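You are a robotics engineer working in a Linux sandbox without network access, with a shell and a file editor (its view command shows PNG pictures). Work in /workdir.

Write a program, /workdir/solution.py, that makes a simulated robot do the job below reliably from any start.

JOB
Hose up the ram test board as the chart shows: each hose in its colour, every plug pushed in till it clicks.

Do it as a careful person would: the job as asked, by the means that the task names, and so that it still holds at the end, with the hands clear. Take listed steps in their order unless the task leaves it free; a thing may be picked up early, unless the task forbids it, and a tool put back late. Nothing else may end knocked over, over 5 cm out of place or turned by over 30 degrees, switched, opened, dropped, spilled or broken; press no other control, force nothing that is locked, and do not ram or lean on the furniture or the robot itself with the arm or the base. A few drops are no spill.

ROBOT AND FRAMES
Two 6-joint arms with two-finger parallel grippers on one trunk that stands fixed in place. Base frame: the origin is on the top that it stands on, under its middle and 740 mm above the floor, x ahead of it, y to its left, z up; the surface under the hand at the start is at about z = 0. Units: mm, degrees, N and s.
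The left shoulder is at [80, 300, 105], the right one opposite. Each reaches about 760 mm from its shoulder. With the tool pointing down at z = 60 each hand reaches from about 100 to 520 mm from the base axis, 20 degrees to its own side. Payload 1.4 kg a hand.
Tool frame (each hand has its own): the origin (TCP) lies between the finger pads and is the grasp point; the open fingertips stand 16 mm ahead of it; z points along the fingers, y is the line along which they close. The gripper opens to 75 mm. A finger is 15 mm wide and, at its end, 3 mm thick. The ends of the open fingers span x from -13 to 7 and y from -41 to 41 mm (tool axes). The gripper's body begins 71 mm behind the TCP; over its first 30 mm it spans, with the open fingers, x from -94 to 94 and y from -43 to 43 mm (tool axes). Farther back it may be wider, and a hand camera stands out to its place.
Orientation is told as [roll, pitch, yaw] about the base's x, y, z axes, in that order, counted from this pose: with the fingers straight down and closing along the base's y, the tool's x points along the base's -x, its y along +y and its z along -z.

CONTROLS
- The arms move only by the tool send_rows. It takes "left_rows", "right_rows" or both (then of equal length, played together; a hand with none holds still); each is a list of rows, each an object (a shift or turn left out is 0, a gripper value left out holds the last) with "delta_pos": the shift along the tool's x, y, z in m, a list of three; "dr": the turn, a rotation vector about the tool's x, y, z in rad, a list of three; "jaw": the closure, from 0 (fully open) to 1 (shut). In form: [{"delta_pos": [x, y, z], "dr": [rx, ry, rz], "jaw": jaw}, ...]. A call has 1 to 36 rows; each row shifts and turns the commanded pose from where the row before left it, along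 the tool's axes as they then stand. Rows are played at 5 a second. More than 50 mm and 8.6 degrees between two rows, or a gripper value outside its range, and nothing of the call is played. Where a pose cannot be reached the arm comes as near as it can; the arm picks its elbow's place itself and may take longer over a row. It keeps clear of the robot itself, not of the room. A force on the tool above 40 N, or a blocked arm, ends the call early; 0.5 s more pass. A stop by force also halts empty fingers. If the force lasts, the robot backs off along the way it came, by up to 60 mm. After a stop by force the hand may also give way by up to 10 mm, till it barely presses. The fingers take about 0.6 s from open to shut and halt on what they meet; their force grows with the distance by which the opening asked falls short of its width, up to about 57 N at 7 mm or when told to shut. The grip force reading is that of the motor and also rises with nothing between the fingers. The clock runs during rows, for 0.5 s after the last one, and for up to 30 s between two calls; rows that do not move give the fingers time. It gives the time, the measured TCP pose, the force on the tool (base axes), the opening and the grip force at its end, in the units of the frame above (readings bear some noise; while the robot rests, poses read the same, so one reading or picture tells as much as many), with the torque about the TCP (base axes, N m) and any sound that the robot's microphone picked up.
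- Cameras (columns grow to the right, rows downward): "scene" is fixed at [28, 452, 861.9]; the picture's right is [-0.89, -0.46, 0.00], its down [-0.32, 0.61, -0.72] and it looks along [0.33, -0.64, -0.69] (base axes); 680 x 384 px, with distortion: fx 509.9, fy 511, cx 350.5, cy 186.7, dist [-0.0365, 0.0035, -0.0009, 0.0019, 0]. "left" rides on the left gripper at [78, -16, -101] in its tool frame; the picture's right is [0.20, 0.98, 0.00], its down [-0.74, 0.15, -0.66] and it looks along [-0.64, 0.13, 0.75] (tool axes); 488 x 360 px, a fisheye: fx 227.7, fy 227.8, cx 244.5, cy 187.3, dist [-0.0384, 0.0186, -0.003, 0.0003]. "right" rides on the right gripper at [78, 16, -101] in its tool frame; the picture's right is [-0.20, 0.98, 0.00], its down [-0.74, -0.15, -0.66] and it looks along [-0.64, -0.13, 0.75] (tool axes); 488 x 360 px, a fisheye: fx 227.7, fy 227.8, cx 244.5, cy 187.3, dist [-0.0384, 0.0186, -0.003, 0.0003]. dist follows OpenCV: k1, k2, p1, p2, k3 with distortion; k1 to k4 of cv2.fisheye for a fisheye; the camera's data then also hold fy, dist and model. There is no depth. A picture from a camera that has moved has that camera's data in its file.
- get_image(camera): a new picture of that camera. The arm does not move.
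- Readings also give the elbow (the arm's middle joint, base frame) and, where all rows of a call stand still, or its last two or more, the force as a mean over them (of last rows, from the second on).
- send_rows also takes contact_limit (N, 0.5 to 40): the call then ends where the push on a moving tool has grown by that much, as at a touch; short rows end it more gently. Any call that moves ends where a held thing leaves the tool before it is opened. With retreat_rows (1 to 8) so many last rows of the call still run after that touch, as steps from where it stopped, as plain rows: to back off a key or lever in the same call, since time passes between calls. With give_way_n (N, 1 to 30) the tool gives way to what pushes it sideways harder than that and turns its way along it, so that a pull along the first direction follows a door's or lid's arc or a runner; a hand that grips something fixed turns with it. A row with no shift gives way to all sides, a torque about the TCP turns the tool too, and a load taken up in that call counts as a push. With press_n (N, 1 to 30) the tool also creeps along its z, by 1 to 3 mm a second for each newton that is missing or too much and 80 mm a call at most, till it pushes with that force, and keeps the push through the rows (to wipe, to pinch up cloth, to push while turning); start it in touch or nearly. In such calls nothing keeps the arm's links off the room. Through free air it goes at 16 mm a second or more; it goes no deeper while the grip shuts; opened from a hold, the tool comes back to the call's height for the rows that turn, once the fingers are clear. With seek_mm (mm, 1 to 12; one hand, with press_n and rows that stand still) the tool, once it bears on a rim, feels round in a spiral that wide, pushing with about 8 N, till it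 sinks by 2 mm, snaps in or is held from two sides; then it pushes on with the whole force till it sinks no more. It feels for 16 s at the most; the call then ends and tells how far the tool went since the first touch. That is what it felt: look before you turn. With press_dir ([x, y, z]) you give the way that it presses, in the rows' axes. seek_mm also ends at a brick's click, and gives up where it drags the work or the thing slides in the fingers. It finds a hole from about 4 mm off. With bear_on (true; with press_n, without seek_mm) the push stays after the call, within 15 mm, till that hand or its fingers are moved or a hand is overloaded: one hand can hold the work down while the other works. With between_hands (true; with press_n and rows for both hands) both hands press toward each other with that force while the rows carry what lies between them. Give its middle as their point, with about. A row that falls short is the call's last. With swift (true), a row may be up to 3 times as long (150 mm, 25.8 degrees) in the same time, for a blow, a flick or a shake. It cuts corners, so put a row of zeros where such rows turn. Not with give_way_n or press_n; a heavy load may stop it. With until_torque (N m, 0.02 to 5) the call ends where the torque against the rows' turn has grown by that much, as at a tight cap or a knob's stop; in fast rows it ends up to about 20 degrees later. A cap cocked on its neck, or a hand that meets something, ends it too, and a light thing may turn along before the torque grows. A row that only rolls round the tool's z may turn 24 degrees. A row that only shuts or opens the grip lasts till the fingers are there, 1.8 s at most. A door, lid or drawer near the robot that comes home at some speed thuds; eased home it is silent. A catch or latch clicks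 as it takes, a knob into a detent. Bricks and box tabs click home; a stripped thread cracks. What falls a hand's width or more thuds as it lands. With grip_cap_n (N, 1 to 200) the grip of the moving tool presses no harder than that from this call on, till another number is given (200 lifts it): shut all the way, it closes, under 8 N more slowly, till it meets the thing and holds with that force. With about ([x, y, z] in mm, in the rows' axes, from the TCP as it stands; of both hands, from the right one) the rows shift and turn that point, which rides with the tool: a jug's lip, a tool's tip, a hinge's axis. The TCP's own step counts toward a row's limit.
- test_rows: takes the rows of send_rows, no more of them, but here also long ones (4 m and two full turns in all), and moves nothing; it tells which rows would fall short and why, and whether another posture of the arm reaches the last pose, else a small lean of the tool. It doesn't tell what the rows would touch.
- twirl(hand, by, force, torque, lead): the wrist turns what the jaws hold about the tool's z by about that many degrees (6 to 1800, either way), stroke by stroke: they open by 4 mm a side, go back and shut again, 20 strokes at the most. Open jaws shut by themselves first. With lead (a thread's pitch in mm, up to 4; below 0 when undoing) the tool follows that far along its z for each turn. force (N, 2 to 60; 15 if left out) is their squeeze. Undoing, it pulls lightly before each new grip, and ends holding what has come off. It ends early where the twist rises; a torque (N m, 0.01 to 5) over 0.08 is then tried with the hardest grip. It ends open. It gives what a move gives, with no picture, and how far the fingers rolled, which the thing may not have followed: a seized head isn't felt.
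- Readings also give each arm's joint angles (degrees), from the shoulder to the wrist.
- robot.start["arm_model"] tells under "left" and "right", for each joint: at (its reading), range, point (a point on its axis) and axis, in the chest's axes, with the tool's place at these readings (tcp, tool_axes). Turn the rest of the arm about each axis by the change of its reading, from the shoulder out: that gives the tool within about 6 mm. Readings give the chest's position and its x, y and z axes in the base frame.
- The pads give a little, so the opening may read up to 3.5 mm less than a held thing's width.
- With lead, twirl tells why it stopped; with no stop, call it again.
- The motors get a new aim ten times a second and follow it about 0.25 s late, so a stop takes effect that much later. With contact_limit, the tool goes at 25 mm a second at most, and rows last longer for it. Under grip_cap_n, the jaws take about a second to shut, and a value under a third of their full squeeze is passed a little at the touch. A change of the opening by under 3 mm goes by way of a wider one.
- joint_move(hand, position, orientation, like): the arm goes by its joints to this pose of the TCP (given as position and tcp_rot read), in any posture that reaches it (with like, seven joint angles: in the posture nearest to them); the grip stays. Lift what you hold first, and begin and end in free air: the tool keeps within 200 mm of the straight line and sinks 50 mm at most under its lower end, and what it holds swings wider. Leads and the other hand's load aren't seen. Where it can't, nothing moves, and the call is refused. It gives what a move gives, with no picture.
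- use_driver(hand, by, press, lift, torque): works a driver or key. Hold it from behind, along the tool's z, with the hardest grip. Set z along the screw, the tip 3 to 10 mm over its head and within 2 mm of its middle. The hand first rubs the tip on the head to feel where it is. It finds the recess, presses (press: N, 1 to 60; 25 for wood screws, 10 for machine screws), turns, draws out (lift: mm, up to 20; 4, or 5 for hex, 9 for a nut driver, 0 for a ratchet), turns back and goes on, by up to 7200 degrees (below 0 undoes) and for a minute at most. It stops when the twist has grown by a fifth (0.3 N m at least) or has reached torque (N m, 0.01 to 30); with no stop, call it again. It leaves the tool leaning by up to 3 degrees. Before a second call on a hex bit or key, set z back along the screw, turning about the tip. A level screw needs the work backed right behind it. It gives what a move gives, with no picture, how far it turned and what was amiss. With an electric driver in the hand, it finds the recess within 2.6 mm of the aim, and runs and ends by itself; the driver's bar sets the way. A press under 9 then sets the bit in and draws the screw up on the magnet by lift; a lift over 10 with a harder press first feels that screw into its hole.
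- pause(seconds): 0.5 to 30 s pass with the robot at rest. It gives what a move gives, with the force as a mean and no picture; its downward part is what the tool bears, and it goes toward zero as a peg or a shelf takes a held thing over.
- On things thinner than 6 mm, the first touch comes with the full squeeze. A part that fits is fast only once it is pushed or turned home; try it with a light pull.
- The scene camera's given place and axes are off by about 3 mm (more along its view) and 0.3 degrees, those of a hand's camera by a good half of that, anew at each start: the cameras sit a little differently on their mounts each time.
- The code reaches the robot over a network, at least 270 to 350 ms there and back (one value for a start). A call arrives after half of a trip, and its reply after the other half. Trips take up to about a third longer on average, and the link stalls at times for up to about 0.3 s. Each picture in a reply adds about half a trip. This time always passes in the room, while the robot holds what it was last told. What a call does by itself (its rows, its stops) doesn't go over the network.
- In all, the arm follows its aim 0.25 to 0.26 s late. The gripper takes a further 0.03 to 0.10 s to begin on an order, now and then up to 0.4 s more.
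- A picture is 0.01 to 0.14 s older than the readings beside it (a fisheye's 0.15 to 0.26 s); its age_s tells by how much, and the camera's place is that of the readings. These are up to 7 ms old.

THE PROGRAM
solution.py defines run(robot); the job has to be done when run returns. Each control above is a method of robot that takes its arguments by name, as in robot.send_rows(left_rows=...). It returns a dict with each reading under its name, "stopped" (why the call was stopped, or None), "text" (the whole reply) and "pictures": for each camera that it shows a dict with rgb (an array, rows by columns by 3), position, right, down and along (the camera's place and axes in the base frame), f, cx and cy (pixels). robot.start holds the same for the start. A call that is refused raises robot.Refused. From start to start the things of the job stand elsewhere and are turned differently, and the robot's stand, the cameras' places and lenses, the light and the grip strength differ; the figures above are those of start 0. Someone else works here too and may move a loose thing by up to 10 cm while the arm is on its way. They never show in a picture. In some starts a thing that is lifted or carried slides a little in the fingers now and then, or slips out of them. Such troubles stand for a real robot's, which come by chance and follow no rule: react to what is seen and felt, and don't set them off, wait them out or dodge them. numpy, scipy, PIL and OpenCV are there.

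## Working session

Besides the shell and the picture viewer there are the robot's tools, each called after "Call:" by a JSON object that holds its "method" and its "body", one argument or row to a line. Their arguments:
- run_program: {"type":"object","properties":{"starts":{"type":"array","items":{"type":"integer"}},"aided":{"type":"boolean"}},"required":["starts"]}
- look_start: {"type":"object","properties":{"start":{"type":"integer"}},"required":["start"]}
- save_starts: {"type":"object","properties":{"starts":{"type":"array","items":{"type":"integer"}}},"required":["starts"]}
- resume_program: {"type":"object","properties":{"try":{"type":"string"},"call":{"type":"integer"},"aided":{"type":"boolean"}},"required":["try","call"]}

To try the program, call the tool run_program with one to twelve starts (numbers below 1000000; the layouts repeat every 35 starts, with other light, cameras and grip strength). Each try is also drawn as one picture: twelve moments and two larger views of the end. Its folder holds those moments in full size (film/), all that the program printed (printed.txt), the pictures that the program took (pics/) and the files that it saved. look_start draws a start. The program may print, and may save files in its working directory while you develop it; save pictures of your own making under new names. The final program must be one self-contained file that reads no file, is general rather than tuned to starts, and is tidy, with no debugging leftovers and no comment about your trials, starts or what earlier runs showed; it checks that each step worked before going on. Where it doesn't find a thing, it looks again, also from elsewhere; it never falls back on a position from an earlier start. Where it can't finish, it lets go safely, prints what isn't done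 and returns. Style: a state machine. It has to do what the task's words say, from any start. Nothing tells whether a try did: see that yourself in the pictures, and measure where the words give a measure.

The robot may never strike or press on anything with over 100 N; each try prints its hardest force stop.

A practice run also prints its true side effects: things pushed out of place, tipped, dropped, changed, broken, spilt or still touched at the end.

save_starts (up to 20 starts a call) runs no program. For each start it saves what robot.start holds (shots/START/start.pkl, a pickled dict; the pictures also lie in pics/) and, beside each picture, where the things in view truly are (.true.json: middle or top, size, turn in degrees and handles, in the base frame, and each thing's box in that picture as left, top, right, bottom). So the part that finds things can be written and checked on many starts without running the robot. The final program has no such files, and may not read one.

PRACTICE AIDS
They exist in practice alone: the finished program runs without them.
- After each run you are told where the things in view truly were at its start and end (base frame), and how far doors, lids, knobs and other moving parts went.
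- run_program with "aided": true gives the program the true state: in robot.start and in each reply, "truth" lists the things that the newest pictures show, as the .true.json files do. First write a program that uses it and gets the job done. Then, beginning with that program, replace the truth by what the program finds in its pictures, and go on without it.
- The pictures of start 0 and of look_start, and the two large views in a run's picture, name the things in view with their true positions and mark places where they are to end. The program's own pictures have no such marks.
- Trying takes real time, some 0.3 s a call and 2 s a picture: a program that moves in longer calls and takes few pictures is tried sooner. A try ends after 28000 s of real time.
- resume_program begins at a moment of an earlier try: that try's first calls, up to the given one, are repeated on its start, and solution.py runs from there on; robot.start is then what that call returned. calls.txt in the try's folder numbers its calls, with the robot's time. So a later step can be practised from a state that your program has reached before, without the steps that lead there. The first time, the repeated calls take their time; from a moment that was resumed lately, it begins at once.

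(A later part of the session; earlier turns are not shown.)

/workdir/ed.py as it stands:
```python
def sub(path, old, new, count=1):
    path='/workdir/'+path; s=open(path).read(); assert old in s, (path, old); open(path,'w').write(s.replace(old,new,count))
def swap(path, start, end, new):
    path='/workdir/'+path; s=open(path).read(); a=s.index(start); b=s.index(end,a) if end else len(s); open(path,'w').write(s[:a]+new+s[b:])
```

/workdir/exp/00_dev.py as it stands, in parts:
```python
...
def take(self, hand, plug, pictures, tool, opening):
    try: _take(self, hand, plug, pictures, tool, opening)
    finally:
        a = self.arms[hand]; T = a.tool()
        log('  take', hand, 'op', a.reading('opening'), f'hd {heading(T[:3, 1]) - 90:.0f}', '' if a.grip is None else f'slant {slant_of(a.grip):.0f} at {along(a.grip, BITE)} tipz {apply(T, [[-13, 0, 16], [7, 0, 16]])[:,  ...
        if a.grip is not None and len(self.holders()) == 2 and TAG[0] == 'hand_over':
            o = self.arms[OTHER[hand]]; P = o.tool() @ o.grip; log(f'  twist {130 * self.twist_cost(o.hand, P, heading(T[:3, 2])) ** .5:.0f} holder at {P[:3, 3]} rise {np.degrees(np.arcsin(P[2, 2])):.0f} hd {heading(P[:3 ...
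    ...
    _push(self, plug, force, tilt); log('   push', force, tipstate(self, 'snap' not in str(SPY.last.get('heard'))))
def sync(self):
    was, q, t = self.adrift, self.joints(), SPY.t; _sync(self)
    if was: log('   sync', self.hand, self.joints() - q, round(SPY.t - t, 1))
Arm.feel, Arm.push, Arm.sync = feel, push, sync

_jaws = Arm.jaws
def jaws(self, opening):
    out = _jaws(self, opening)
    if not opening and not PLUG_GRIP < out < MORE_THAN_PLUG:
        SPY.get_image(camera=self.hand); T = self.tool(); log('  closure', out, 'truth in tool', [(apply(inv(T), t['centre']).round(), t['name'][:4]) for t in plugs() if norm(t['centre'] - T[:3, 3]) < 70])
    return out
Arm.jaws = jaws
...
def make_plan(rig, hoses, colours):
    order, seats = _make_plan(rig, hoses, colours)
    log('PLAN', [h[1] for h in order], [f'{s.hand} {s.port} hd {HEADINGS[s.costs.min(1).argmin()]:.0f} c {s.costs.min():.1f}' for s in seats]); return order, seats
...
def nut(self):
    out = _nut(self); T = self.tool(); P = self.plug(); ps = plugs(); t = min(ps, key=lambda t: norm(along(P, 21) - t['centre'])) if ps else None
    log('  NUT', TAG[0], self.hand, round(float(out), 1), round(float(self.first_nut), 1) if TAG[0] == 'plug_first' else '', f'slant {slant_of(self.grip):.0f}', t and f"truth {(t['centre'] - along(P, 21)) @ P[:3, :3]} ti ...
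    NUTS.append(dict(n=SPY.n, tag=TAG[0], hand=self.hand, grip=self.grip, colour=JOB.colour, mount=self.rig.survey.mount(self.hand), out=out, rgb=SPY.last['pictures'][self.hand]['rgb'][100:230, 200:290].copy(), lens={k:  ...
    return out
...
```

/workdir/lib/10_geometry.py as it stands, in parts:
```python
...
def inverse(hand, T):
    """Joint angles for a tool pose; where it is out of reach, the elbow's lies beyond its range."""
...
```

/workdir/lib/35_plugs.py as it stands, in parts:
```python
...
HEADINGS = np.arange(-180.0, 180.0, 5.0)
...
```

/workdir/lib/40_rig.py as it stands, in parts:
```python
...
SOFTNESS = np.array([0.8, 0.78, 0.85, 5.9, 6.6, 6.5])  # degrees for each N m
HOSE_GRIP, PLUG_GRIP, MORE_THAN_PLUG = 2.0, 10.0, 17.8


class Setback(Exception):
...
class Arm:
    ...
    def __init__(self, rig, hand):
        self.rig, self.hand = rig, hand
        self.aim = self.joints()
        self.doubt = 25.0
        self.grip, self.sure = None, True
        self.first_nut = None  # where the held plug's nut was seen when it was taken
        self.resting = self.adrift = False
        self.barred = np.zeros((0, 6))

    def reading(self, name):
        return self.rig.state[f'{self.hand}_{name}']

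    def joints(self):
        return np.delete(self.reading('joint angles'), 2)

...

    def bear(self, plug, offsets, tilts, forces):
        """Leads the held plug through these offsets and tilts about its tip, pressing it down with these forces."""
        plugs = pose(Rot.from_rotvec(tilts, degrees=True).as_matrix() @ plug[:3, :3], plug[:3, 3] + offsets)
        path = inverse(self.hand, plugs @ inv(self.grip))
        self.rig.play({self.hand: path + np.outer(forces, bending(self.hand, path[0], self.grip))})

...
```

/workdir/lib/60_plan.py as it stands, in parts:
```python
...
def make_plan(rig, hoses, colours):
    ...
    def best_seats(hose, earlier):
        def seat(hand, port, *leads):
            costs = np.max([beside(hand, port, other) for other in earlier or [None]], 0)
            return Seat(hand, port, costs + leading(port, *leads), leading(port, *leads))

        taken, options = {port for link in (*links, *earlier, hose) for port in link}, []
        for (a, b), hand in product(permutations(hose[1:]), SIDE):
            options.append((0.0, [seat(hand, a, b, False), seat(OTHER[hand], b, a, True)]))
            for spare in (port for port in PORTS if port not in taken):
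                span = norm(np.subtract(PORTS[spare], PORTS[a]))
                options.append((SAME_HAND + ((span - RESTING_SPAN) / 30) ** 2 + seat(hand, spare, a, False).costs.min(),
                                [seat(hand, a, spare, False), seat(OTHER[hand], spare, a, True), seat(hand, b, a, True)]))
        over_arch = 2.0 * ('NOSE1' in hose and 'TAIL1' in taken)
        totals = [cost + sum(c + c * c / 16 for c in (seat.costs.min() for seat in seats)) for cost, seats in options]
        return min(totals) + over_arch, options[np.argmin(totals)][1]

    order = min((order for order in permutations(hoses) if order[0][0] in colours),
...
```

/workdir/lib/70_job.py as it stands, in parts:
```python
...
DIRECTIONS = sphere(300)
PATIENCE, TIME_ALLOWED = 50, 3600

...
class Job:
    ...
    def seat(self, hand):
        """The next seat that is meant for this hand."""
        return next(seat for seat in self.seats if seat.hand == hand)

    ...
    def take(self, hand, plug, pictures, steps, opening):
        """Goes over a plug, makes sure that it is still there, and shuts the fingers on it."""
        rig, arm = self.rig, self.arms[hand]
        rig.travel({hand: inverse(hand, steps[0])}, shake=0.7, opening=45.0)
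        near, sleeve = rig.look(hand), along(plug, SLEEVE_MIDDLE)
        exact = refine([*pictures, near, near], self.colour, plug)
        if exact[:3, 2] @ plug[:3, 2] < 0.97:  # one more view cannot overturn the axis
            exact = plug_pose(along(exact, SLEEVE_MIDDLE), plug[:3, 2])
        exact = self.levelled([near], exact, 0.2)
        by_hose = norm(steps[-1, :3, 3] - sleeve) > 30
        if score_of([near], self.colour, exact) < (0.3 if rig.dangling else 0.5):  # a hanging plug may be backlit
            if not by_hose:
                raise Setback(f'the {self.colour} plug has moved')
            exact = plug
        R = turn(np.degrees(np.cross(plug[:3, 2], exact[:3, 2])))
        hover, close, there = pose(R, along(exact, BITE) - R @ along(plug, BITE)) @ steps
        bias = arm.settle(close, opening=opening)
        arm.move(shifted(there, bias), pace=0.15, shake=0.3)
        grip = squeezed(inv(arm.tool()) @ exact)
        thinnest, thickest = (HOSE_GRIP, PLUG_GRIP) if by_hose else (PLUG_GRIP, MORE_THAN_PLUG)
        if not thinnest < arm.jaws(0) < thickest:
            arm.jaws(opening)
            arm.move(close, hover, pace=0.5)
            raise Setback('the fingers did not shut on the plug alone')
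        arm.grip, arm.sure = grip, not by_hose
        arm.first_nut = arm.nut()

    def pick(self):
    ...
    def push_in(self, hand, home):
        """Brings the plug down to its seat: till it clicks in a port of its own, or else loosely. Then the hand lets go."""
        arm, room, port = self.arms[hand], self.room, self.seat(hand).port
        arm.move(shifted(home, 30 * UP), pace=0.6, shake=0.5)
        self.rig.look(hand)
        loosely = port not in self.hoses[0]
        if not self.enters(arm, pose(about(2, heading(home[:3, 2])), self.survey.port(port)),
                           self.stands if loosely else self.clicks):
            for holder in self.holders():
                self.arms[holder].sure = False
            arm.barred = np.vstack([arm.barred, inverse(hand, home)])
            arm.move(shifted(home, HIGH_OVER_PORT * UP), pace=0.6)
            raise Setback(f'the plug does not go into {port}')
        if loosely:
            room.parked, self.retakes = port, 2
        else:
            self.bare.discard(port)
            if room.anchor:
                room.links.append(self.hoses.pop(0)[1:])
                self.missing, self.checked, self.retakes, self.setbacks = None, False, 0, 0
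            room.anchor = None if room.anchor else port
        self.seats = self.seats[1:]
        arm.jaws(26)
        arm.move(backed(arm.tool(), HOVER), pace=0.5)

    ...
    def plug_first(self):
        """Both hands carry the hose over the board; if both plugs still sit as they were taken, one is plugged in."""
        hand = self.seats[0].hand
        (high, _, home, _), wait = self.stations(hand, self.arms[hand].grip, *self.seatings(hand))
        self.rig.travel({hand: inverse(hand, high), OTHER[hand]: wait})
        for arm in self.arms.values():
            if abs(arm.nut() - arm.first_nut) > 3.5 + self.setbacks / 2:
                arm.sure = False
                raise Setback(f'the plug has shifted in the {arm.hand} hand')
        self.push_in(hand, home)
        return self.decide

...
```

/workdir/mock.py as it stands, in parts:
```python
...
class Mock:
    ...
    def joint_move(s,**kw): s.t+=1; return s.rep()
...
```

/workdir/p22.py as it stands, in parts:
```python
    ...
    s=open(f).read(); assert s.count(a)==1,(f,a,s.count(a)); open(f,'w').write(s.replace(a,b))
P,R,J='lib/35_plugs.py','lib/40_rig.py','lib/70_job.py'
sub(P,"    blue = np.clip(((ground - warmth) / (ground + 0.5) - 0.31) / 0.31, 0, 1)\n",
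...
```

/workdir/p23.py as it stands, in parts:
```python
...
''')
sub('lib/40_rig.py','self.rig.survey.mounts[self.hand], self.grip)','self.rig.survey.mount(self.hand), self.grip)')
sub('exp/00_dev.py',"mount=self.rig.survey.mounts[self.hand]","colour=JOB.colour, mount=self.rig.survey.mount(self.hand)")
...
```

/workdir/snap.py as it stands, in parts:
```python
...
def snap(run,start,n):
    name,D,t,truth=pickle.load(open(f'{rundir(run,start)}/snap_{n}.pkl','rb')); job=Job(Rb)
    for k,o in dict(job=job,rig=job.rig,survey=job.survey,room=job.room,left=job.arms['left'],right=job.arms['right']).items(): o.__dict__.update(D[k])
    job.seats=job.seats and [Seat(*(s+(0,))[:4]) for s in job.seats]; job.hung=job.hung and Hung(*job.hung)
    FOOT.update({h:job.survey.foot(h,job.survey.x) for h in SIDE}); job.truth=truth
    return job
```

```bash
cd /workdir; for d in runs/0{16,17,18,19,20,21,22,24,25}_*; do [ -f $d/log.txt ] || continue; s=${d##*start}; l=$((s%35)); case $l in 7|34|28|29|8|26) echo "== $d layout $l"; grep "PORT \(B1\|A1\|TAIL1\|NOSE1\)" $d/log.txt | sed 's/lean.*| //; s/\(left\|right\) \[.*//' | awk '{k=$4$5; if(k!=p){ if(p!="")print "     x" n; printf "%s", $0; n=0}; n++; p=k} END{print "     x" n}' | cut -c1-130;; esac; done; grep -n "SLANTS\b.*=\|SLANT_COSTS.*=" lib/*.py | head -3; grep -n "def squash" -B32 -A14 lib/30_room.py
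```

```text
== runs/016_start42 layout 7
[185 671]   PORT NOSE1 right hd 116 slant 52 crowd 0.96 hover [ 7.5  7.7 14. ] lean [-6.2 -1.5] op 15.2  truth [4.  2.5 4.1] z 80.
[280 1046]   PORT B1 left hd -15 slant 56 crowd 0.26 hover [ 0.1 -0.4  8.9] lean [ 0.2 -0.2] op 13.1  truth [1.7 0.5 1.1] z 74.0 t
== runs/016_start43 layout 8
     x
== runs/016_start64 layout 29
     x
== runs/017_start7 layout 7
     x
== runs/018_start77 layout 7
[219 873]   PORT TAIL1 left hd -115 slant 58 hover [-1.  -1.4  6.9]      x1
[231 928]   PORT A1 right hd 10 slant 58 hover [-0.8 -0.8  7.1] soft 1@14      x1
[379 1557]   PORT B1 right hd 97 slant 55 hover [2.4 6.2 7.9] hard 6@5 soft -43@39      x3
[413 1692]   PORT NOSE1 left hd -95 slant 61 hover [-0.7 -0.4  6.7]      x1
== runs/018_start78 layout 8
[203 798]   PORT TAIL1 left hd -75 slant 61 hover [-0.3  1.1  6.6] hard 15@43      x1
[217 852]   PORT A1 right hd -5 slant 61 hover [-0.4  0.6  7.9]      x1
[257 1016]   PORT NOSE1 right hd -30 slant 61 hover [ 0.1 -0.8  8.1]      x1
[270 1074]   PORT B1 left hd -25 slant 61 hover [-0.5 -1.   6.3] soft -5@10      x1
== runs/018_start98 layout 28
[224 877]   PORT NOSE1 right hd 10 slant 61 hover [0.1 0.5 7.4] hard 11@43      x1
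[237 928]   PORT B1 left hd -34 slant 54 hover [1.4 1.4 4.9] soft 15@29      x3
== runs/018_start99 layout 29
[334 1413]   PORT TAIL1 left hd -74 slant 61 hover [0.5 0.9 7. ] soft 13@44      x1
[348 1486]   PORT A1 right hd 35 slant 64 hover [-0.5  0.   6.9] soft 2@36      x1
[412 1749]   PORT B1 right hd 25 slant 58 hover [-0.4  0.4  6.5] hard 12@20 soft -16@29      x1
[425 1807]   PORT NOSE1 left hd -100 slant 61 hover [-0.2  1.   8.7]      x1
== runs/019_start112 layout 7
     x
== runs/019_start134 layout 29
[383 1514]   PORT TAIL1 left hd -72 slant 62 hover [10.1  7.3 20.4] hard 1@15 soft 9@44      x2
[404 1600]   PORT A1 right hd 35 slant 61 hover [ 2.  -0.9  6.9] soft 2@36      x1
[474 1900]   PORT B1 right hd 25 slant 58 hover [-0.4  0.2  6.7] soft -12@29      x1
[487 1952]   PORT NOSE1 left hd -90 slant 61 hover [1.1 1.6 7.9]      x1
== runs/019_start61 layout 26
[179 713]   PORT TAIL1 left hd -75 slant 61 hover [0.3 0.6 7.8] hard 12@43      x1
[191 766]   PORT A1 right hd -10 slant 61 hover [0.9 0.4 6.2]      x1
[247 1020]   PORT NOSE1 right hd -30 slant 61 hover [ 1.1 -0.5  6.6]      x1
[260 1082]   PORT B1 left hd -25 slant 61 hover [ 1.2 -0.5  7.6] hard 11@5 soft -9@14      x1
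== runs/019_start69 layout 34
[294 1188]   PORT TAIL1 left hd -75 slant 61 hover [ 1.9 -1.6  6.3]      x1
[305 1239]   PORT A1 right hd 15 slant 58 hover [ 1.  -0.3  5.8] soft 14@36      x1
[377 1565]   PORT NOSE1 right hd 11 slant 61 hover [ 0.3 -0.   6.2] hard 5@43 soft -0@36      x1
[389 1620]   PORT B1 left hd -15 slant 61 hover [1.1 1.3 7. ] hard 15@5 soft -5@14      x1
== runs/019_start98 layout 28
     x
== runs/020_start104 layout 34
[160 624]   PORT TAIL1 left hd -75 slant 62 hover [ 1.  -0.1  7.5] hard 11@43      x1
[174 686]   PORT A1 right hd 10 slant 58 hover [ 0.5 -1.4  6. ]      x1
[215 879]   PORT NOSE1 right hd 9 slant 61 hover [ 1.2 -2.   6.9] hard 11@43 soft 3@36      x2
[274 1128]   PORT B1 left hd -20 slant 61 hover [ 3.3 -1.4 11.7] hard 9@5 soft -6@14      x1
== runs/020_start133 layout 28
[152 589]   PORT TAIL1 right hd -25 slant 61 hover [0.7 1.8 7.3] hard 5@43 soft 10@36      x2
[174 675]   PORT A1 left hd -65 slant 61 hover [0.4 1.  7.4]      x1
[211 822]   PORT NOSE1 right hd 10 slant 62 hover [ 1.1 -0.8  6.4] hard 10@43 soft 3@36      x1
[223 870]   PORT B1 left hd -35 slant 61 hover [1.5 0.3 6.6] hard 10@5 soft -12@36      x1
== runs/020_start147 layout 7
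[287 1199]   PORT TAIL1 left hd -115 slant 57 hover [-0.1 -3.   3.4]      x1
[300 1252]   PORT A1 right hd 10 slant 58 hover [ 0.4 -1.3  6.6] soft 1@14      x1
[373 1570]   PORT B1 right hd 5 slant 55 hover [0.1 0.1 7.2] soft -14@29      x1
[385 1619]   PORT NOSE1 left hd -105 slant 61 hover [ 1.  -0.1  4.8]      x1
== runs/020_start168 layout 28
[184 760]   PORT TAIL1 right hd -25 slant 55 hover [1.2 0.4 6.9] soft 5@36      x1
[195 804]   PORT A1 left hd -70 slant 64 hover [0.7 0.5 6.7] hard 13@43      x1
[235 976]   PORT NOSE1 right hd 10 slant 61 hover [2.5 0.6 8. ] hard 9@43 soft 7@36      x1
[247 1024]   PORT B1 left hd -36 slant 61 hover [ 7.8 -7.9 19.2] hard -3@15 soft -15@14      x3
== runs/020_start169 layout 29
[356 1417]   PORT TAIL1 left hd -75 slant 62 hover [ 0.4 -0.2  6.1] soft 12@44      x1
[369 1472]   PORT A1 right hd 35 slant 58 hover [1.2 0.7 6.2] soft -0@36      x1
[439 1748]   PORT B1 right hd 25 slant 59 hover [1.1 1.  6.4] soft -16@29      x1
[451 1797]   PORT NOSE1 left hd -95 slant 61 hover [1.2 1.2 8.9]      x1
== runs/021_start182 layout 7
[185 720]   PORT NOSE1 right hd 10 slant 61 hover [-0.9 -0.1  6.1] hard 8@43      x1
== runs/021_start203 layout 28
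     x
== runs/021_start209 layout 34
[137 527]   PORT NOSE1 right hd 10 slant 61 hover [0.3 0.  7.8] hard 11@43      x1
== runs/021_start217 layout 7
[186 730]   PORT NOSE1 right hd 10 slant 61 hover [-0.2 -0.5  6.8] hard 6@43      x1
== runs/021_start238 layout 28
     x
== runs/021_start244 layout 34
[137 524]   PORT NOSE1 right hd 10 slant 61 hover [-0.3 -1.2  6.9] hard 9@43      x1
== runs/022_start273 layout 28
[229 870]   PORT TAIL1 right hd -25 slant 55 hover [1.  0.  6.4] soft 1@36      x5
[278 1054]   PORT A1 left hd -70 slant 61 hover [0.4 0.7 6. ]      x1
[344 1325]   PORT NOSE1 right hd 10 slant 61 hover [1.  0.9 7.3] hard 8@43 soft 6@36      x1
[358 1378]   PORT B1 left hd -36 slant 61 hover [ 4.9 -6.4 20.1] hard -1@5 soft -14@14      x4
== runs/025_start306 layout 26
[204 679]   PORT TAIL1 left hd -75 slant 61 hover [0.2 0.5 6.4] hard 13@43      x1
[215 721]   PORT A1 right hd -10 slant 61 hover [ 0.3 -0.7  7.1]      x1
[258 876]   PORT NOSE1 right hd -30 slant 61 hover [ 0.7 -0.4  8. ] hard 15@43      x1
[271 928]   PORT B1 left hd -24 slant 61 hover [1.  1.2 5. ] hard 14@5 soft -5@14      x1
== runs/025_start308 layout 28
     x
== runs/025_start322 layout 7
[218 734]   PORT NOSE1 right hd 10 slant 61 hover [1.2 0.3 6.7] hard 10@43      x1
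[310 1038]   PORT TAIL1 left hd -115 slant 58 hover [ 0.8 -0.5  7.3]      x3
[347 1168]   PORT A1 right hd 10 slant 55 hover [ 1.5 -0.4  7.2] soft 11@36      x1
[409 1401]   PORT NOSE1 right hd 10 slant 61 hover [0.4 1.  7.4] hard 9@43 soft 3@36      x1
[422 1450]   PORT B1 left hd -26 slant 58 hover [ 3.6 -4.9 15.1] hard 1@5 soft -15@14      x6
[523 1793]   PORT NOSE1 right hd 10 slant 55 hover [-0.2  0.   7.4] soft 4@36      x1
[537 1845]   PORT B1 left hd -25 slant 58 hover [ 2.6 -0.7 11.2] hard 9@5 soft -12@36      x6
[639 2207]   PORT NOSE1 right hd 10 slant 55 hover [1.2 0.7 8.4] soft 6@33      x1
[652 2258]   PORT B1 left hd -19 slant 58 hover [3.4 2.  8.9] soft -5@36      x1
== runs/025_start323 layout 8
[265 926]   PORT TAIL1 left hd -75 slant 61 hover [ 1.3 -0.1  6.9] hard 14@43      x1
[278 977]   PORT A1 right hd -5 slant 61 hover [1.1 0.2 8.4]      x1
[323 1144]   PORT NOSE1 right hd -30 slant 61 hover [1.3 1.5 5.5]      x1
[336 1198]   PORT B1 left hd -25 slant 61 hover [1.3 0.4 7.3] hard 13@5 soft -6@14      x1
== runs/025_start343 layout 28
[264 901]   PORT TAIL1 right hd -25 slant 55 hover [ 1.7 -0.2  6.6] soft 4@36      x1
[276 944]   PORT A1 left hd -70 slant 61 hover [0.2 0.1 6.7]      x1
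[347 1212]   PORT NOSE1 right hd 10 slant 61 hover [ 0.8 -1.2  6.9] hard 10@43 soft 4@36      x3
[480 1700]   PORT B1 left hd -40 slant 61 hover [ 5.5 -1.4 19.9] hard 6@5 soft -11@36      x6
[599 2138]   PORT NOSE1 right hd 10 slant 61 hover [ 0.9 -0.2  6.8] hard 8@43 soft 7@36      x1
[612 2188]   PORT B1 left hd -39 slant 61 hover [ 2.5  0.4 10. ] hard 8@5 soft -15@36      x3
== runs/025_start344 layout 29
[428 1491]   PORT TAIL1 left hd -75 slant 61 hover [1.3 0.2 7.4] hard 12@43      x1
[441 1544]   PORT A1 right hd 35 slant 61 hover [2.  1.4 8.3] hard 12@43 soft 5@36      x1
[505 1778]   PORT B1 right hd 25 slant 58 hover [-0.3 -0.8  6. ] soft -13@29      x1
[519 1840]   PORT NOSE1 left hd -95 slant 61 hover [ 1.2 -1.1  6.5]      x1
== runs/025_start349 layout 34
[140 462]   PORT NOSE1 right hd 10 slant 61 hover [ 0.4 -0.6  6.1] hard 8@43      x1
[242 818]   PORT TAIL1 left hd -75 slant 61 hover [0.4 1.1 7.7] hard 12@43      x1
[255 866]   PORT A1 right hd 11 slant 58 hover [1.  0.7 6.4]      x1
[368 1287]   PORT NOSE1 right hd 10 slant 61 hover [ 1.9 -0.6  8.6] hard 8@43 soft 7@36      x1
[381 1337]   PORT B1 left hd -20 slant 61 hover [ 1.2 -0.3  7.9] hard 13@5 soft -7@14      x1
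lib/35_plugs.py:153:SLANTS = np.arange(55.0, 64.1, 3.0)  # at others, the hand's body meets the hose or its camera the table
lib/35_plugs.py:154:SLANT_COSTS = np.abs(SLANTS - 61) / 4
156-        p = apply(inv(self.survey.board()), points)
157-        return 0.91 * box_distance(p - CHART_SLOPE * p[..., 2:] * [1, 0, 0], self.chart)
158-
159-    def things(self, points):
160-        """Distance from the nearest hard thing on the table."""
161-        p, d = apply(inv(self.survey.board()), points), self.to_chart(points)
162-        for box in (*BLOCKS, *AROUND):
163-            d = np.minimum(d, box_distance(p, box))
164-        d = np.minimum(d, ball_distance(points, TRUNK[:, :3], TRUNK[:, 3]))
165-        plugs = [PORTS[port] + height * UP for port in self.standing for height in (7, 17, 27)]
166-        if plugs:
167-            d = np.minimum(d, ball_distance(p, np.array(plugs), PLUG_RADIUS))
168-        return d
169-
170-    def hard(self, points):
171-        return np.minimum(self.things(points), points[..., 2])
172-
173-    def resting(self, points):
174-        """These points, each at the height of the axis of a plug that lies there on the table or the board."""
175-        p, z = apply(inv(self.survey.board()), points)[..., :2], 0.0
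176-        for low, high in BLOCKS:
177-            z = np.maximum(z, high[2] * ((p > low[:2]) & (p < high[:2])).all(-1))
178-        return points * [1, 1, 0] + np.multiply.outer(z + PLUG_RADIUS, UP)
179-
180-    def soft(self, points):
181-        """Distance from the nearest hose that is in."""
182-        links = self.links + [(self.anchor, self.parked)] * bool(self.anchor and self.parked)
183-        if not links:
184-            return np.full(points.shape[:-1], 999.0)
185-        balls = np.concatenate([arch(*map(self.survey.port, link)) for link in links])
186-        return ball_distance(points, balls[:, :3], balls[:, 3])
187-
188:    def squash(self, hand, tools):
189-        """How hard a hand at each of these poses bears on the hoses that are in.
190-
191-        They are stiffest near their plugs, and the hand's body, unlike its fingers, may hook them."""
192-        balls, total = hand_balls(hand, 2 * PLUG_RADIUS), np.zeros(tools.shape[:-2])
193-        for link, part in product(self.links, (balls, balls[FINGERS:])):
194-            points = arch(*map(self.survey.port, link))[:, :3]
195-            from_plug = HOSE_LENGTH / 2 - np.abs(np.linspace(-0.5, 0.5, len(points))) * HOSE_LENGTH
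196-            depth = np.maximum(8 - ball_distance(apply(inv(tools), points), part[:, :3], part[:, 3]), 0)
197-            total += depth @ (80 / (1200 + from_plug ** 2))
198-        return total
199-
200-    def leeway(self, points, ends, balls, above=0.0):
201-        """How near the lines from near these points to their ends come to a ball or, above that height, a thing."""
202-        line = (points + 18 * unit(ends - points))[..., None, :]
```

```bash
cd /workdir && cat snap.py; ls runs/025_start343 | grep snap | tr '\n' ' '; cat > q80.py <<'E'
from snap import *
import inspect as _i
src=open('/workdir/lib/60_plan.py').read().replace("        return min(totals) + over_arch, options[np.argmin(totals)][1]","""        if 'NOSE1' in hose or 'TAIL1' in hose:
            print(hose, [e[1] for e in earlier], [(round(totals[i] + over_arch,1), [(s.hand[0], s.port, int(HEADINGS[s.costs.min(1).argmin()]), round(s.costs.min(),1)) for s in options[i][1]]) for i in np.argsort(totals)[:5]])
        return min(totals) + over_arch, options[np.argmin(totals)][1]""")
E
grep -n "snap_" exp/00_dev.py
```

```text
from dev import *
class Rb:
    class Refused(Exception): pass
    start=pickle.load(open('/workdir/shots/0/start.pkl','rb'))
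def snap(run,start,n):
    name,D,t,truth=pickle.load(open(f'{rundir(run,start)}/snap_{n}.pkl','rb')); job=Job(Rb)
    for k,o in dict(job=job,rig=job.rig,survey=job.survey,room=job.room,left=job.arms['left'],right=job.arms['right']).items(): o.__dict__.update(D[k])
    job.seats=job.seats and [Seat(*(s+(0,))[:4]) for s in job.seats]; job.hung=job.hung and Hung(*job.hung)
    FOOT.update({h:job.survey.foot(h,job.survey.x) for h in SIDE}); job.truth=truth
    return job
snap_111.pkl snap_126.pkl snap_129.pkl snap_132.pkl snap_146.pkl snap_160.pkl snap_171.pkl snap_185.pkl snap_196.pkl snap_198.pkl snap_201.pkl snap_203.pkl snap_205.pkl snap_207.pkl snap_220.pkl snap_233.pkl snap_238.pkl snap_253.pkl snap_268.pkl snap_280.pkl snap_283.pkl snap_285.pkl snap_299.pkl snap_313.pkl snap_318.pkl snap_336.pkl snap_351.pkl snap_360.pkl snap_374.pkl snap_378.pkl snap_393.pkl snap_40.pkl snap_407.pkl snap_416.pkl snap_42.pkl snap_431.pkl snap_436.pkl snap_44.pkl snap_443.pkl snap_457.pkl snap_46.pkl snap_471.pkl snap_549.pkl snap_563.pkl snap_568.pkl snap_575.pkl snap_58.pkl snap_588.pkl snap_603.pkl snap_638.pkl snap_653.pkl snap_667.pkl snap_680.pkl snap_692.pkl snap_701.pkl snap_72.pkl snap_86.pkl snap_98.pkl 68:    pickle.dump((name, D, SPY.t, SPY.truth), open(f'snap_{SPY.n}.pkl', 'wb'))
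70:    name, D, t, truth = pickle.load(open(f'/workdir/runs/{run}/snap_{n}.pkl', 'rb'))
```

```bash
cd /workdir && cat >> q80.py <<'E'
exec(src)
for s,n in ((343,196),(343,280),(343,563),(322,247),(322,351),(322,492),(349,None)):
    if n is None: continue
    try: job=snap(25,s,n)
    except FileNotFoundError: print('no',s,n); continue
    print('==',s,n,[len(a.barred) for a in job.arms.values()])
    make_plan(job.rig, job.hoses, {h[0] for h in job.hoses})
E
time python3 q80.py | sed 's/np.float64//g' | cut -c1-420
```

```text
== 343 196 [0, 0]
('blue', 'TAIL1', 'A1') [] [((7.6), [('r', 'TAIL1', -25, (5.4)), ('l', 'A1', -70, (0.4))]), ((11.4), [('l', 'TAIL1', -75, (1.4)), ('r', 'OUT', 30, (2.1)), ('l', 'A1', -70, (0.4))]), ((17.0), [('l', 'TAIL1', -75, (0.9)), ('r', 'P', 10, (2.6)), ('l', 'A1', -70, (0.4))]), ((17.5), [('l', 'A1', -70, (0.4)), ('r', 'TAIL1', -25, (10.4))]), ((17.8), [('l', 'A1', -70, (0.7)), ('r', 'NOSE1', 110, (5.8)), ('l', 'TAIL1', -75, (
('orange', 'NOSE1', 'B1') ['TAIL1'] [((12.2), [('r', 'NOSE1', 10, (3.7)), ('l', 'B1', -25, (4.4))]), ((17.5), [('l', 'B1', -25, (4.3)), ('r', 'NOSE1', -25, (6.9))]), ((22.6), [('l', 'NOSE1', -110, (0.5)), ('r', 'OUT', 30, (1.9)), ('l', 'B1', -25, (4.4))]), ((26.0), [('l', 'NOSE1', -110, (0.1)), ('r', 'P', 10, (4.4)), ('l', 'B1', -25, (4.4))]), ((28.3), [('l', 'B1', -25, (4.8)), ('r', 'OUT', 30, (8.9)), ('l', 'NOSE1',
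('orange', 'NOSE1', 'B1') ['TAIL1', 'OUT'] [((24.9), [('r', 'NOSE1', -25, (10.5)), ('l', 'B1', -25, (4.4))]), ((28.5), [('l', 'B1', -25, (4.3)), ('r', 'NOSE1', -25, (12.0))]), ((713.6), [('r', 'B1', 50, (99.0)), ('l', 'NOSE1', -110, (0.0))]), ((713.9), [('l', 'NOSE1', -110, (0.0)), ('r', 'B1', 50, (99.0))])]
('orange', 'NOSE1', 'B1') [] [((5.8), [('r', 'NOSE1', 10, (2.8)), ('l', 'B1', -35, (2.2))]), ((12.5), [('l', 'B1', -35, (2.2)), ('r', 'NOSE1', -25, (6.9))]), ((17.3), [('l', 'NOSE1', -110, (0.1)), ('r', 'P', 10, (2.6)), ('l', 'B1', -35, (2.2))]), ((17.6), [('l', 'NOSE1', -110, (0.5)), ('r', 'OUT', 30, (1.9)), ('l', 'B1', -35, (2.2))]), ((23.2), [('l', 'B1', -30, (2.7)), ('r', 'OUT', 30, (8.9)), ('l', 'NOSE1', -110, (
('blue', 'TAIL1', 'A1') ['NOSE1'] [((21.5), [('r', 'TAIL1', -25, (10.6)), ('l', 'A1', -65, (3.2))]), ((34.6), [('l', 'A1', -65, (3.2)), ('r', 'TAIL1', -25, (15.6))]), ((34.9), [('l', 'TAIL1', -35, (12.2)), ('r', 'OUT', 30, (2.1)), ('l', 'A1', -65, (3.2))]), ((43.0), [('l', 'TAIL1', -35, (12.0)), ('r', 'P', 10, (3.8)), ('l', 'A1', -65, (3.2))]), ((50.9), [('l', 'A1', -20, (3.9)), ('r', 'OUT', 30, (4.5)), ('l', 'TAIL1'
('blue', 'TAIL1', 'A1') ['NOSE1', 'OUT'] [((32.8), [('r', 'TAIL1', -25, (14.3)), ('l', 'A1', -10, (4.5))]), ((48.3), [('l', 'A1', -10, (4.5)), ('r', 'TAIL1', -25, (19.3))]), ((731.7), [('l', 'TAIL1', -35, (11.7)), ('r', 'A1', 5, (99.0))]), ((742.1), [('r', 'A1', 5, (99.0)), ('l', 'TAIL1', -35, (15.5))])]
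('blue', 'TAIL1', 'A1') ['OUT'] [((23.2), [('l', 'A1', -10, (4.6)), ('r', 'NOSE1', 110, (5.8)), ('l', 'TAIL1', -115, (0.9))]), ((32.8), [('r', 'TAIL1', -25, (14.3)), ('l', 'A1', -10, (4.5))]), ((44.0), [('l', 'TAIL1', -115, (2.2)), ('r', 'NOSE1', -25, (10.1)), ('l', 'A1', -10, (4.5))]), ((48.3), [('l', 'A1', -10, (4.5)), ('r', 'TAIL1', -25, (19.3))]), ((712.6), [('l', 'TAIL1', -115, (0.9)), ('r', 'A1', 5, (99.0))])]
('orange', 'NOSE1', 'B1') ['OUT'] [((9.2), [('r', 'NOSE1', 110, (5.1)), ('l', 'B1', -35, (2.2))]), ((22.8), [('l', 'B1', -35, (2.2)), ('r', 'NOSE1', 110, (11.7))]), ((48.2), [('l', 'B1', -35, (2.0)), ('r', 'TAIL1', -25, (16.7)), ('l', 'NOSE1', -110, (0.0))]), ((52.8), [('l', 'NOSE1', -90, (0.0)), ('r', 'TAIL1', -25, (14.8)), ('l', 'B1', -35, (2.2))]), ((711.6), [('r', 'B1', 50, (99.0)), ('l', 'NOSE1', -110, (0.0))])]
== 343 280 [0, 0]
('orange', 'NOSE1', 'B1') [] [((12.2), [('r', 'NOSE1', 10, (3.7)), ('l', 'B1', -25, (4.4))]), ((17.5), [('l', 'B1', -25, (4.3)), ('r', 'NOSE1', -25, (6.9))]), ((22.6), [('l', 'NOSE1', -110, (0.5)), ('r', 'OUT', 30, (1.9)), ('l', 'B1', -25, (4.4))]), ((26.0), [('l', 'NOSE1', -110, (0.1)), ('r', 'P', 10, (4.4)), ('l', 'B1', -25, (4.4))]), ((28.3), [('l', 'B1', -25, (4.8)), ('r', 'OUT', 30, (8.9)), ('l', 'NOSE1', -110, 
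('orange', 'NOSE1', 'B1') ['OUT'] [((24.9), [('r', 'NOSE1', -25, (10.5)), ('l', 'B1', -25, (4.4))]), ((28.5), [('l', 'B1', -25, (4.3)), ('r', 'NOSE1', -25, (12.0))]), ((713.6), [('r', 'B1', 50, (99.0)), ('l', 'NOSE1', -110, (0.0))]), ((713.9), [('l', 'NOSE1', -110, (0.0)), ('r', 'B1', 50, (99.0))])]
== 343 563 [4, 0]
('orange', 'NOSE1', 'B1') [] [((14.1), [('r', 'NOSE1', 10, (3.7)), ('l', 'B1', -25, (5.6))]), ((19.4), [('l', 'B1', -25, (5.5)), ('r', 'NOSE1', -25, (7.0))]), ((24.6), [('l', 'NOSE1', -110, (0.5)), ('r', 'OUT', 30, (1.9)), ('l', 'B1', -25, (5.6))]), ((28.0), [('l', 'NOSE1', -110, (0.1)), ('r', 'P', 10, (4.5)), ('l', 'B1', -25, (5.6))]), ((30.4), [('l', 'B1', -25, (6.0)), ('r', 'OUT', 30, (8.9)), ('l', 'NOSE1', -110, 
('orange', 'NOSE1', 'B1') ['OUT'] [((26.9), [('r', 'NOSE1', -25, (10.5)), ('l', 'B1', -25, (5.6))]), ((30.4), [('l', 'B1', -25, (5.5)), ('r', 'NOSE1', -25, (12.0))]), ((713.6), [('r', 'B1', 50, (99.0)), ('l', 'NOSE1', -110, (0.0))]), ((713.9), [('l', 'NOSE1', -110, (0.0)), ('r', 'B1', 50, (99.0))])]
== 322 247 [0, 0]
('blue', 'TAIL1', 'A1') [] [((3.7), [('l', 'TAIL1', -75, (0.6)), ('r', 'A1', 10, (2.7))]), ((3.9), [('r', 'A1', 10, (2.7)), ('l', 'TAIL1', -75, (0.7))]), ((7.1), [('r', 'TAIL1', -25, (5.2)), ('l', 'A1', -60, (0.3))]), ((11.3), [('l', 'TAIL1', -75, (1.4)), ('r', 'OUT', 45, (2.1)), ('l', 'A1', -60, (0.3))]), ((16.9), [('l', 'A1', -60, (0.3)), ('r', 'TAIL1', -25, (10.2))])]
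('orange', 'NOSE1', 'B1') ['TAIL1'] [((11.7), [('r', 'NOSE1', 10, (3.7)), ('l', 'B1', -15, (4.0))]), ((12.5), [('r', 'B1', 5, (7.2)), ('l', 'NOSE1', -110, (0.0))]), ((12.5), [('l', 'NOSE1', -110, (0.0)), ('r', 'B1', 5, (7.2))]), ((22.1), [('l', 'NOSE1', -110, (0.5)), ('r', 'OUT', 45, (1.9)), ('l', 'B1', -15, (4.0))]), ((27.6), [('l', 'NOSE1', -110, (0.1)), ('r', 'P', 20, (5.7)), ('l', 'B1', -15, (4.0))])]
('orange', 'NOSE1', 'B1') ['TAIL1', 'OUT'] [((12.5), [('r', 'B1', 5, (7.2)), ('l', 'NOSE1', -110, (0.0))]), ((12.5), [('l', 'NOSE1', -110, (0.0)), ('r', 'B1', 5, (7.2))]), ((28.3), [('r', 'NOSE1', 110, (12.1)), ('l', 'B1', -15, (4.0))]), ((47.5), [('l', 'B1', -15, (4.0)), ('r', 'NOSE1', 110, (18.7))])]
('orange', 'NOSE1', 'B1') [] [((7.7), [('r', 'NOSE1', 10, (2.9)), ('l', 'B1', -15, (3.5))]), ((10.5), [('r', 'B1', 5, (7.2)), ('l', 'NOSE1', -110, (0.0))]), ((10.5), [('l', 'NOSE1', -110, (0.0)), ('r', 'B1', 5, (7.2))]), ((16.4), [('l', 'NOSE1', -110, (0.1)), ('r', 'A1', 10, (2.7)), ('l', 'B1', -15, (3.5))]), ((19.3), [('l', 'NOSE1', -110, (0.5)), ('r', 'OUT', 45, (1.9)), ('l', 'B1', -15, (3.5))])]
('blue', 'TAIL1', 'A1') ['NOSE1'] [((20.2), [('r', 'TAIL1', -25, (10.2)), ('l', 'A1', -60, (3.0))]), ((26.0), [('l', 'TAIL1', -35, (11.7)), ('r', 'A1', 10, (4.5))]), ((32.1), [('r', 'TAIL1', -25, (10.4)), ('l', 'OUT', -105, (0.2)), ('r', 'A1', 10, (4.5))]), ((33.2), [('l', 'A1', -60, (3.0)), ('r', 'TAIL1', -25, (15.2))]), ((34.6), [('l', 'TAIL1', -35, (12.2)), ('r', 'OUT', 45, (2.1)), ('l', 'A1', -60, (3.0))])]
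('blue', 'TAIL1', 'A1') ['NOSE1', 'OUT'] [((26.0), [('l', 'TAIL1', -35, (11.7)), ('r', 'A1', 10, (4.5))]), ((34.4), [('r', 'TAIL1', -25, (14.4)), ('l', 'A1', -5, (5.3))]), ((36.4), [('r', 'A1', 10, (4.5)), ('l', 'TAIL1', -35, (15.5))]), ((50.0), [('l', 'A1', -5, (5.3)), ('r', 'TAIL1', -25, (19.4))])]
('blue', 'TAIL1', 'A1') ['OUT'] [((5.2), [('l', 'TAIL1', -115, (1.0)), ('r', 'A1', 10, (3.4))]), ((5.2), [('r', 'A1', 10, (3.4)), ('l', 'TAIL1', -115, (1.0))]), ((24.4), [('l', 'A1', -5, (5.4)), ('r', 'NOSE1', 110, (5.7)), ('l', 'TAIL1', -115, (1.0))]), ((32.6), [('l', 'TAIL1', -115, (0.9)), ('r', 'B1', 5, (7.1)), ('l', 'A1', -5, (5.3))]), ((34.4), [('r', 'TAIL1', -25, (14.4)), ('l', 'A1', -5, (5.3))])]
('orange', 'NOSE1', 'B1') ['OUT'] [((10.5), [('r', 'B1', 5, (7.2)), ('l', 'NOSE1', -110, (0.0))]), ((10.5), [('l', 'NOSE1', -110, (0.0)), ('r', 'B1', 5, (7.2))]), ((10.7), [('r', 'NOSE1', 110, (4.9)), ('l', 'B1', -15, (3.5))]), ((22.3), [('l', 'NOSE1', -110, (0.1)), ('r', 'A1', 10, (3.5)), ('l', 'B1', -15, (3.5))]), ((23.9), [('l', 'B1', -15, (3.5)), ('r', 'NOSE1', 110, (11.5))])]
== 322 351 [0, 0]
('orange', 'NOSE1', 'B1') [] [((11.7), [('r', 'NOSE1', 10, (3.7)), ('l', 'B1', -15, (4.0))]), ((12.5), [('r', 'B1', 5, (7.2)), ('l', 'NOSE1', -110, (0.0))]), ((12.6), [('l', 'NOSE1', -110, (0.0)), ('r', 'B1', 5, (7.3))]), ((22.1), [('l', 'NOSE1', -110, (0.5)), ('r', 'OUT', 45, (1.9)), ('l', 'B1', -15, (4.0))]), ((26.4), [('l', 'B1', -15, (4.0)), ('r', 'NOSE1', -25, (11.4))])]
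('orange', 'NOSE1', 'B1') ['OUT'] [((12.5), [('r', 'B1', 5, (7.2)), ('l', 'NOSE1', -110, (0.0))]), ((12.6), [('l', 'NOSE1', -110, (0.0)), ('r', 'B1', 5, (7.3))]), ((28.3), [('r', 'NOSE1', 110, (12.1)), ('l', 'B1', -15, (4.0))]), ((34.2), [('l', 'B1', -15, (4.0)), ('r', 'NOSE1', -25, (14.3))])]
== 322 492 [5, 0]
('orange', 'NOSE1', 'B1') [] [((11.7), [('r', 'NOSE1', 10, (3.7)), ('l', 'B1', -10, (4.0))]), ((12.5), [('r', 'B1', 5, (7.2)), ('l', 'NOSE1', -110, (0.0))]), ((12.6), [('l', 'NOSE1', -110, (0.0)), ('r', 'B1', 5, (7.3))]), ((22.1), [('l', 'NOSE1', -110, (0.5)), ('r', 'OUT', 45, (1.9)), ('l', 'B1', -10, (4.0))]), ((26.4), [('l', 'B1', -10, (4.0)), ('r', 'NOSE1', -25, (11.3))])]
('orange', 'NOSE1', 'B1') ['OUT'] [((12.5), [('r', 'B1', 5, (7.2)), ('l', 'NOSE1', -110, (0.0))]), ((12.6), [('l', 'NOSE1', -110, (0.0)), ('r', 'B1', 5, (7.3))]), ((28.4), [('r', 'NOSE1', 110, (12.1)), ('l', 'B1', -10, (4.0))]), ((34.1), [('l', 'B1', -10, (4.0)), ('r', 'NOSE1', -25, (14.3))])]
real	0m6.163s
user	0m4.882s
sys	0m0.473s
```

```bash
cd /workdir && python3 - <<'E'
from ed import *
sub('lib/40_rig.py',"        self.first_nut = None  # where the held plug's nut was seen when it was taken\n","")
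sub('lib/40_rig.py',"        self.barred = np.zeros((0, 6))\n","        self.barred, self.failed_ports = np.zeros((0, 6)), []\n")
sub('lib/70_job.py',"        arm.first_nut = arm.nut()\n","")
sub('lib/70_job.py',"if abs(arm.nut() - arm.first_nut) > 3.5 + self.setbacks / 2:","if arm.nut() > MORE_THAN_NUT + self.setbacks / 2:")
sub('lib/70_job.py',"if both plugs still sit as they were taken, one is plugged in","if both plugs still sit well in them, one is plugged in")
sub('lib/70_job.py',"            arm.barred = np.vstack([arm.barred, inverse(hand, home)])\n","            arm.barred = np.vstack([arm.barred, inverse(hand, home)])\n            arm.failed_ports.append(port)\n")
sub('lib/70_job.py',"PATIENCE, TIME_ALLOWED = 50, 3600","PATIENCE, TIME_ALLOWED = 60, 5400")
sub('lib/40_rig.py',"HOSE_GRIP, PLUG_GRIP, MORE_THAN_PLUG = 2.0, 10.0, 17.8\n","HOSE_GRIP, PLUG_GRIP, MORE_THAN_PLUG = 2.0, 10.0, 17.8\nMORE_THAN_NUT = 26.0  # a plug that is seen to be bright farther back has swung or slid in the fingers\n")
swap('lib/40_rig.py',"    def sync(self):","    def bear(",'''    def sync(self):
        """After a stop the commanded pose is known only roughly, till a move by the joints, on the spot, has set it anew."""
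        if self.adrift:
            self.aim = self.joints()
            with suppress(self.rig.robot.Refused):
                self.rig.take(self.rig.robot.joint_move(
                    hand=self.hand, position=self.reading('position'), orientation=self.reading('tcp_rot'),
                    like=self.reading('joint angles')))
                self.adrift = False

''')
sub('lib/60_plan.py',"        totals = [cost + sum(c + c * c / 16 for c in (seat.costs.min() for seat in seats)) for cost, seats in options]\n",
"""        totals = [cost + sum(c + c * c / 16 for c in (seat.costs.min() for seat in seats))
                  + sum(2.0 * rig.arms[seat.hand].failed_ports.count(seat.port) for seat in seats) for cost, seats in options]
""")
sub('exp/00_dev.py',"round(float(self.first_nut), 1) if TAG[0] == 'plug_first' else '', ","")
E
grep -n "slipped" -B16 -A14 runs/025_start107/log.txt | cut -c1-230 | tail -60; tail -5 runs/025_start107/log.txt | cut -c1-200; grep -n "sync" exp/00_dev.py; cat mock.py | head -80
```

```text
92-[209 696]   PORT NOSE2 right hd 85 slant 61 hover [ 0.8 -0.7  7.7] lean [ 0.3 -0.4] op 14.9  truth [-1.7  0.1  1.3] z 71.0 tilt 4 | right [ 13.  24. 101.  26.  34. -56.] tcp [441. -88.  78.] slack 32; crowd 0.00 hose 0.00 cramp
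93-[210 705]    felt 9 [ 2.6  0.8 -1.7] lean [-0.2 -0.3] op 14.9 
94-[211 710]    push 14 [ 3.2  1.4 -8.2] lean [-0.4 -0.6] op 14.9 snap
95-[213 713] STATE plug_second ('orange', 'NOSE2', 'B2') ['left'] NOSE2
96-[222 749]   PORT B2 left hd 10 slant 61 hover [1.  2.5 6. ] lean [ 0.  -0.4] op 13.2  truth [-0.8  1.   1. ] z 71.0 tilt 1 | soft 7@10 left [ 71.  33.  85.  46. 150.  72.] tcp [323. -85.  77.] slack 28; crowd 0.40 hose 0.00 cra
97-[223 758]    felt 9 [-0.2 -0.8 -3.4] lean [0.2 0.6] op 13.2 
98-[224 763]    push 14 [-0.6 -1.  -9.5] lean [0.5 0.4] op 13.2 snap
99-[226 767] PLAN ['OUT', 'NOSE1'] ['right P hd -10 c 2.7', 'left OUT hd -75 c 0.0']
100-[226 767] STATE pick ('black', 'OUT', 'P') [] 
101-[226 767]   inspect left [323.7 270.2   7.5] hd 7
102-[231 783]   found [323.1 269.5   7.3] off [-0.5 -0.8 -0.2] hd 7 tilt 96 scores [0.86, 0.75] truth black [ 0.9  1.5 -0.3] tilt 92 yaw -85.0
103-[233 790]   exact [-0.7  0.5 -0.8] 6.2 [0.86, 0.74, 0.83, 0.83]
104-[233 790]   exact [ 0.1  0.5 -0. ] 1.1 [0.83]
105-[239 807]   NUT pick left 21.5  slant 64 truth [0.5 0.5 0.9] tilt 92 mine 90
106-[239 807]   take left op 14.6 hd 6 slant 64 at [-5.   0.  11.6] tipz 0.0 crowd 0.75
107-[241 814]    call send_rows stopped in row 12 (left hand): the held thing left the tool; the commanded pose is now the {}
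108:[241 814]   SETBACK pick the plug has slipped from the left hand line [1563, 1589, 1144, 2090, 1012, 988] ['hoist', 'travel', 'play', 'play', 'check_grips']
109-[242 815]    sync left [0.1 0.  0.  0.  0.  0.1] 1.2
110-[246 824]    sync right [0. 0. 0. 0. 0. 0.] 1.1
111-[260 855]   SETBACK search no black plug is to be seen within reach line [1475] []
112-[260 855] PLAN ['NOSE1', 'OUT'] ['right B1 hd -5 c 2.7', 'left NOSE1 hd -85 c 0.1']
113-[262 862] STATE pick ('orange', 'NOSE1', 'B1') [] 
114-[262 862]   inspect right [ 313.2 -346.3    7.5] hd 2
115-[266 873]   found [ 312.6 -347.1    8.4] off [-0.6 -0.8  0.9] hd 2 tilt 93 scores [0.89, 0.92] truth orang [-0.6  1.1 -0.4] tilt 91 yaw -88.0
116-[268 879]   exact [-1.2  0.6  1.1] 3.4 [0.86, 0.93, 0.9, 0.9]
117-[268 879]   exact [ 0.4 -0.1  0. ] 0.7 [0.91]
118-[273 892]   NUT pick right 22.5  slant 64 truth [-1.5  1.2 -0.2] tilt 91 mine 90
119-[273 892]   take right op 13.0 hd 2 slant 64 at [-5.   0.  11.1] tipz -0.4 crowd 0.50
120-[276 905] STATE hand_over ('orange', 'NOSE1', 'B1') ['right'] 
121-[279 923]   inspect left [167.8 -26.  150.5] hd 0
122-[283 935]   found [164.6 -26.8 153.3] off [-3.2 -0.8  2.8] hd -36 tilt 4 scores [0.84, 0.9] truth orang [-1.6 -0.2 -3.3] tilt 5 yaw 88.0
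[646 2051]   SETBACK search no black plug is to be seen within reach line [1475] []
[646 2051] PLAN ['OUT'] ['right P hd -10 c 2.7', 'left OUT hd -75 c 0.0']
[664 2112]   SETBACK search no black plug is to be seen within reach line [1475] []
[664 2112] STATE finish ('black', 'OUT', 'P') [] 
[665 2118] END left 1 real 3318 cpu 215
131:_feel, _push, _sync = Arm.feel, Arm.push, Arm.sync
137:def sync(self):
138:    was, q, t = self.adrift, self.joints(), SPY.t; _sync(self)
139:    if was: log('   sync', self.hand, self.joints() - q, round(SPY.t - t, 1))
140:Arm.feel, Arm.push, Arm.sync = feel, push, sync
"""Kinematic mock: no pictures, the survey learns the true board at once."""
import sys,os,pickle,json,glob,runpy,numpy as np
st=int(sys.argv[1]); os.makedirs(f'/tmp/mock_start{st}',exist_ok=True); os.chdir(f'/tmp/mock_start{st}')
if os.path.exists('log.txt'): os.remove('log.txt')
G={}; exec(compile(open("/workdir/solution.py").read(),"/workdir/solution.py","exec"),G); globals().update({k:v for k,v in G.items() if not k.startswith('__')})
BOARDS={**{k:(230,-120) for k in(7,34)},28:(228,-166),29:(242,-22),8:(284,-169),26:(284,-169),0:(385,-270),30:(385,-270),6:(385,-215),33:(385,-215),18:(340,-226),**{k:(383,-70) for k in(4,21,24,32)},31:(380,-120),**{k:(338,-122) for k in(16,17,25)},1:(336,-166)}
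B=BOARDS.get(st%35,(385,30))
class Mock:
    class Refused(Exception): pass
    def __init__(s):
        s.start=pickle.load(open(f'/workdir/shots/{st%35}/start.pkl','rb')); s.t=0
        s.start['truth']=list({(t['name'],tuple(t['centre'])):t for f in glob.glob(f'/workdir/shots/{st%35}/pics/*.true.json') for t in json.load(open(f))['things']}.values())
        s.T={h:forward(h,np.delete(s.start[h+'_joint angles'],2)) for h in SIDE}; s.o={h:75 for h in SIDE}
        s.M={h:inv(s.T[h])@Picture(s.start['pictures'][h]).T for h in SIDE}
    def rep(s):
        r=dict(s.start,t=round(s.t,1),stopped=None,text='',pictures={})
        for h in SIDE: r[h+'_joint angles']=np.insert(inverse(h,s.T[h]),2,0).tolist(); r[h+'_opening']=s.o[h]; r[h+'_position']=s.T[h][:3,3].tolist()
        return r
    def send_rows(s,**kw):
        for h in SIDE:
            rows=kw.get(h+'_rows',[]); assert len(rows)<=36
            for r in rows:
                d=np.array(r.get('delta_pos',[0,0,0]))*1000; a=np.degrees(r.get('dr',[0,0,0])); assert norm(d)<50 and norm(a)<8.6,(d,a)
                s.T[h]=nudged(s.T[h],np.r_[a,d])
                if slack(inverse(h,s.T[h]))<-2: log('LIMIT',h,inverse(h,s.T[h]))
                if 'jaw' in r: assert 0<=r['jaw']<=1; s.o[h]=max(75*(1-r['jaw']),13.5)
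            n=len(rows) or locals().get('n',0)
        s.t+=.8+.2*n; r=s.rep()
        fault(s,r)
        if sys._getframe(5).f_code.co_name=='push' or sys._getframe(4).f_code.co_name=='push': r['heard']='snap'
        return r
    def joint_move(s,**kw): s.t+=1; return s.rep()
    def pause(s,seconds): s.t+=seconds; return s.rep()
    def get_image(s,camera):
        p=dict(s.start['pictures'][camera]); s.t+=.4
        if camera in SIDE:
            T=s.T[camera]@s.M[camera]; p.update(position=T[:3,3],right=T[:3,0],down=T[:3,1],along=T[:3,2],rgb=p['rgb']*0+100)
        return dict(stopped=None,pictures={camera:p},truth=s.start['truth'])
def learn(self,hand,q,picture,free,reach):
    picture.T=self.camera(hand,q,self.x); uv=picture.project(PORT_POINTS[free]+[*B,0]); n=int(((uv[:,1]>5)&(uv[:,1]<150)&(abs(uv[:,0]-244)<190)).sum())
    if n<(7 if reach>100 else 3): return 0
    self.x[:2]=B; return n
Survey.wobble=0; Survey.learn=learn
if os.path.exists('/workdir/mock_extra.py'): exec(open('/workdir/mock_extra.py').read())
m=Mock(); run(m); print('mock ok',st,round(m.t))
```

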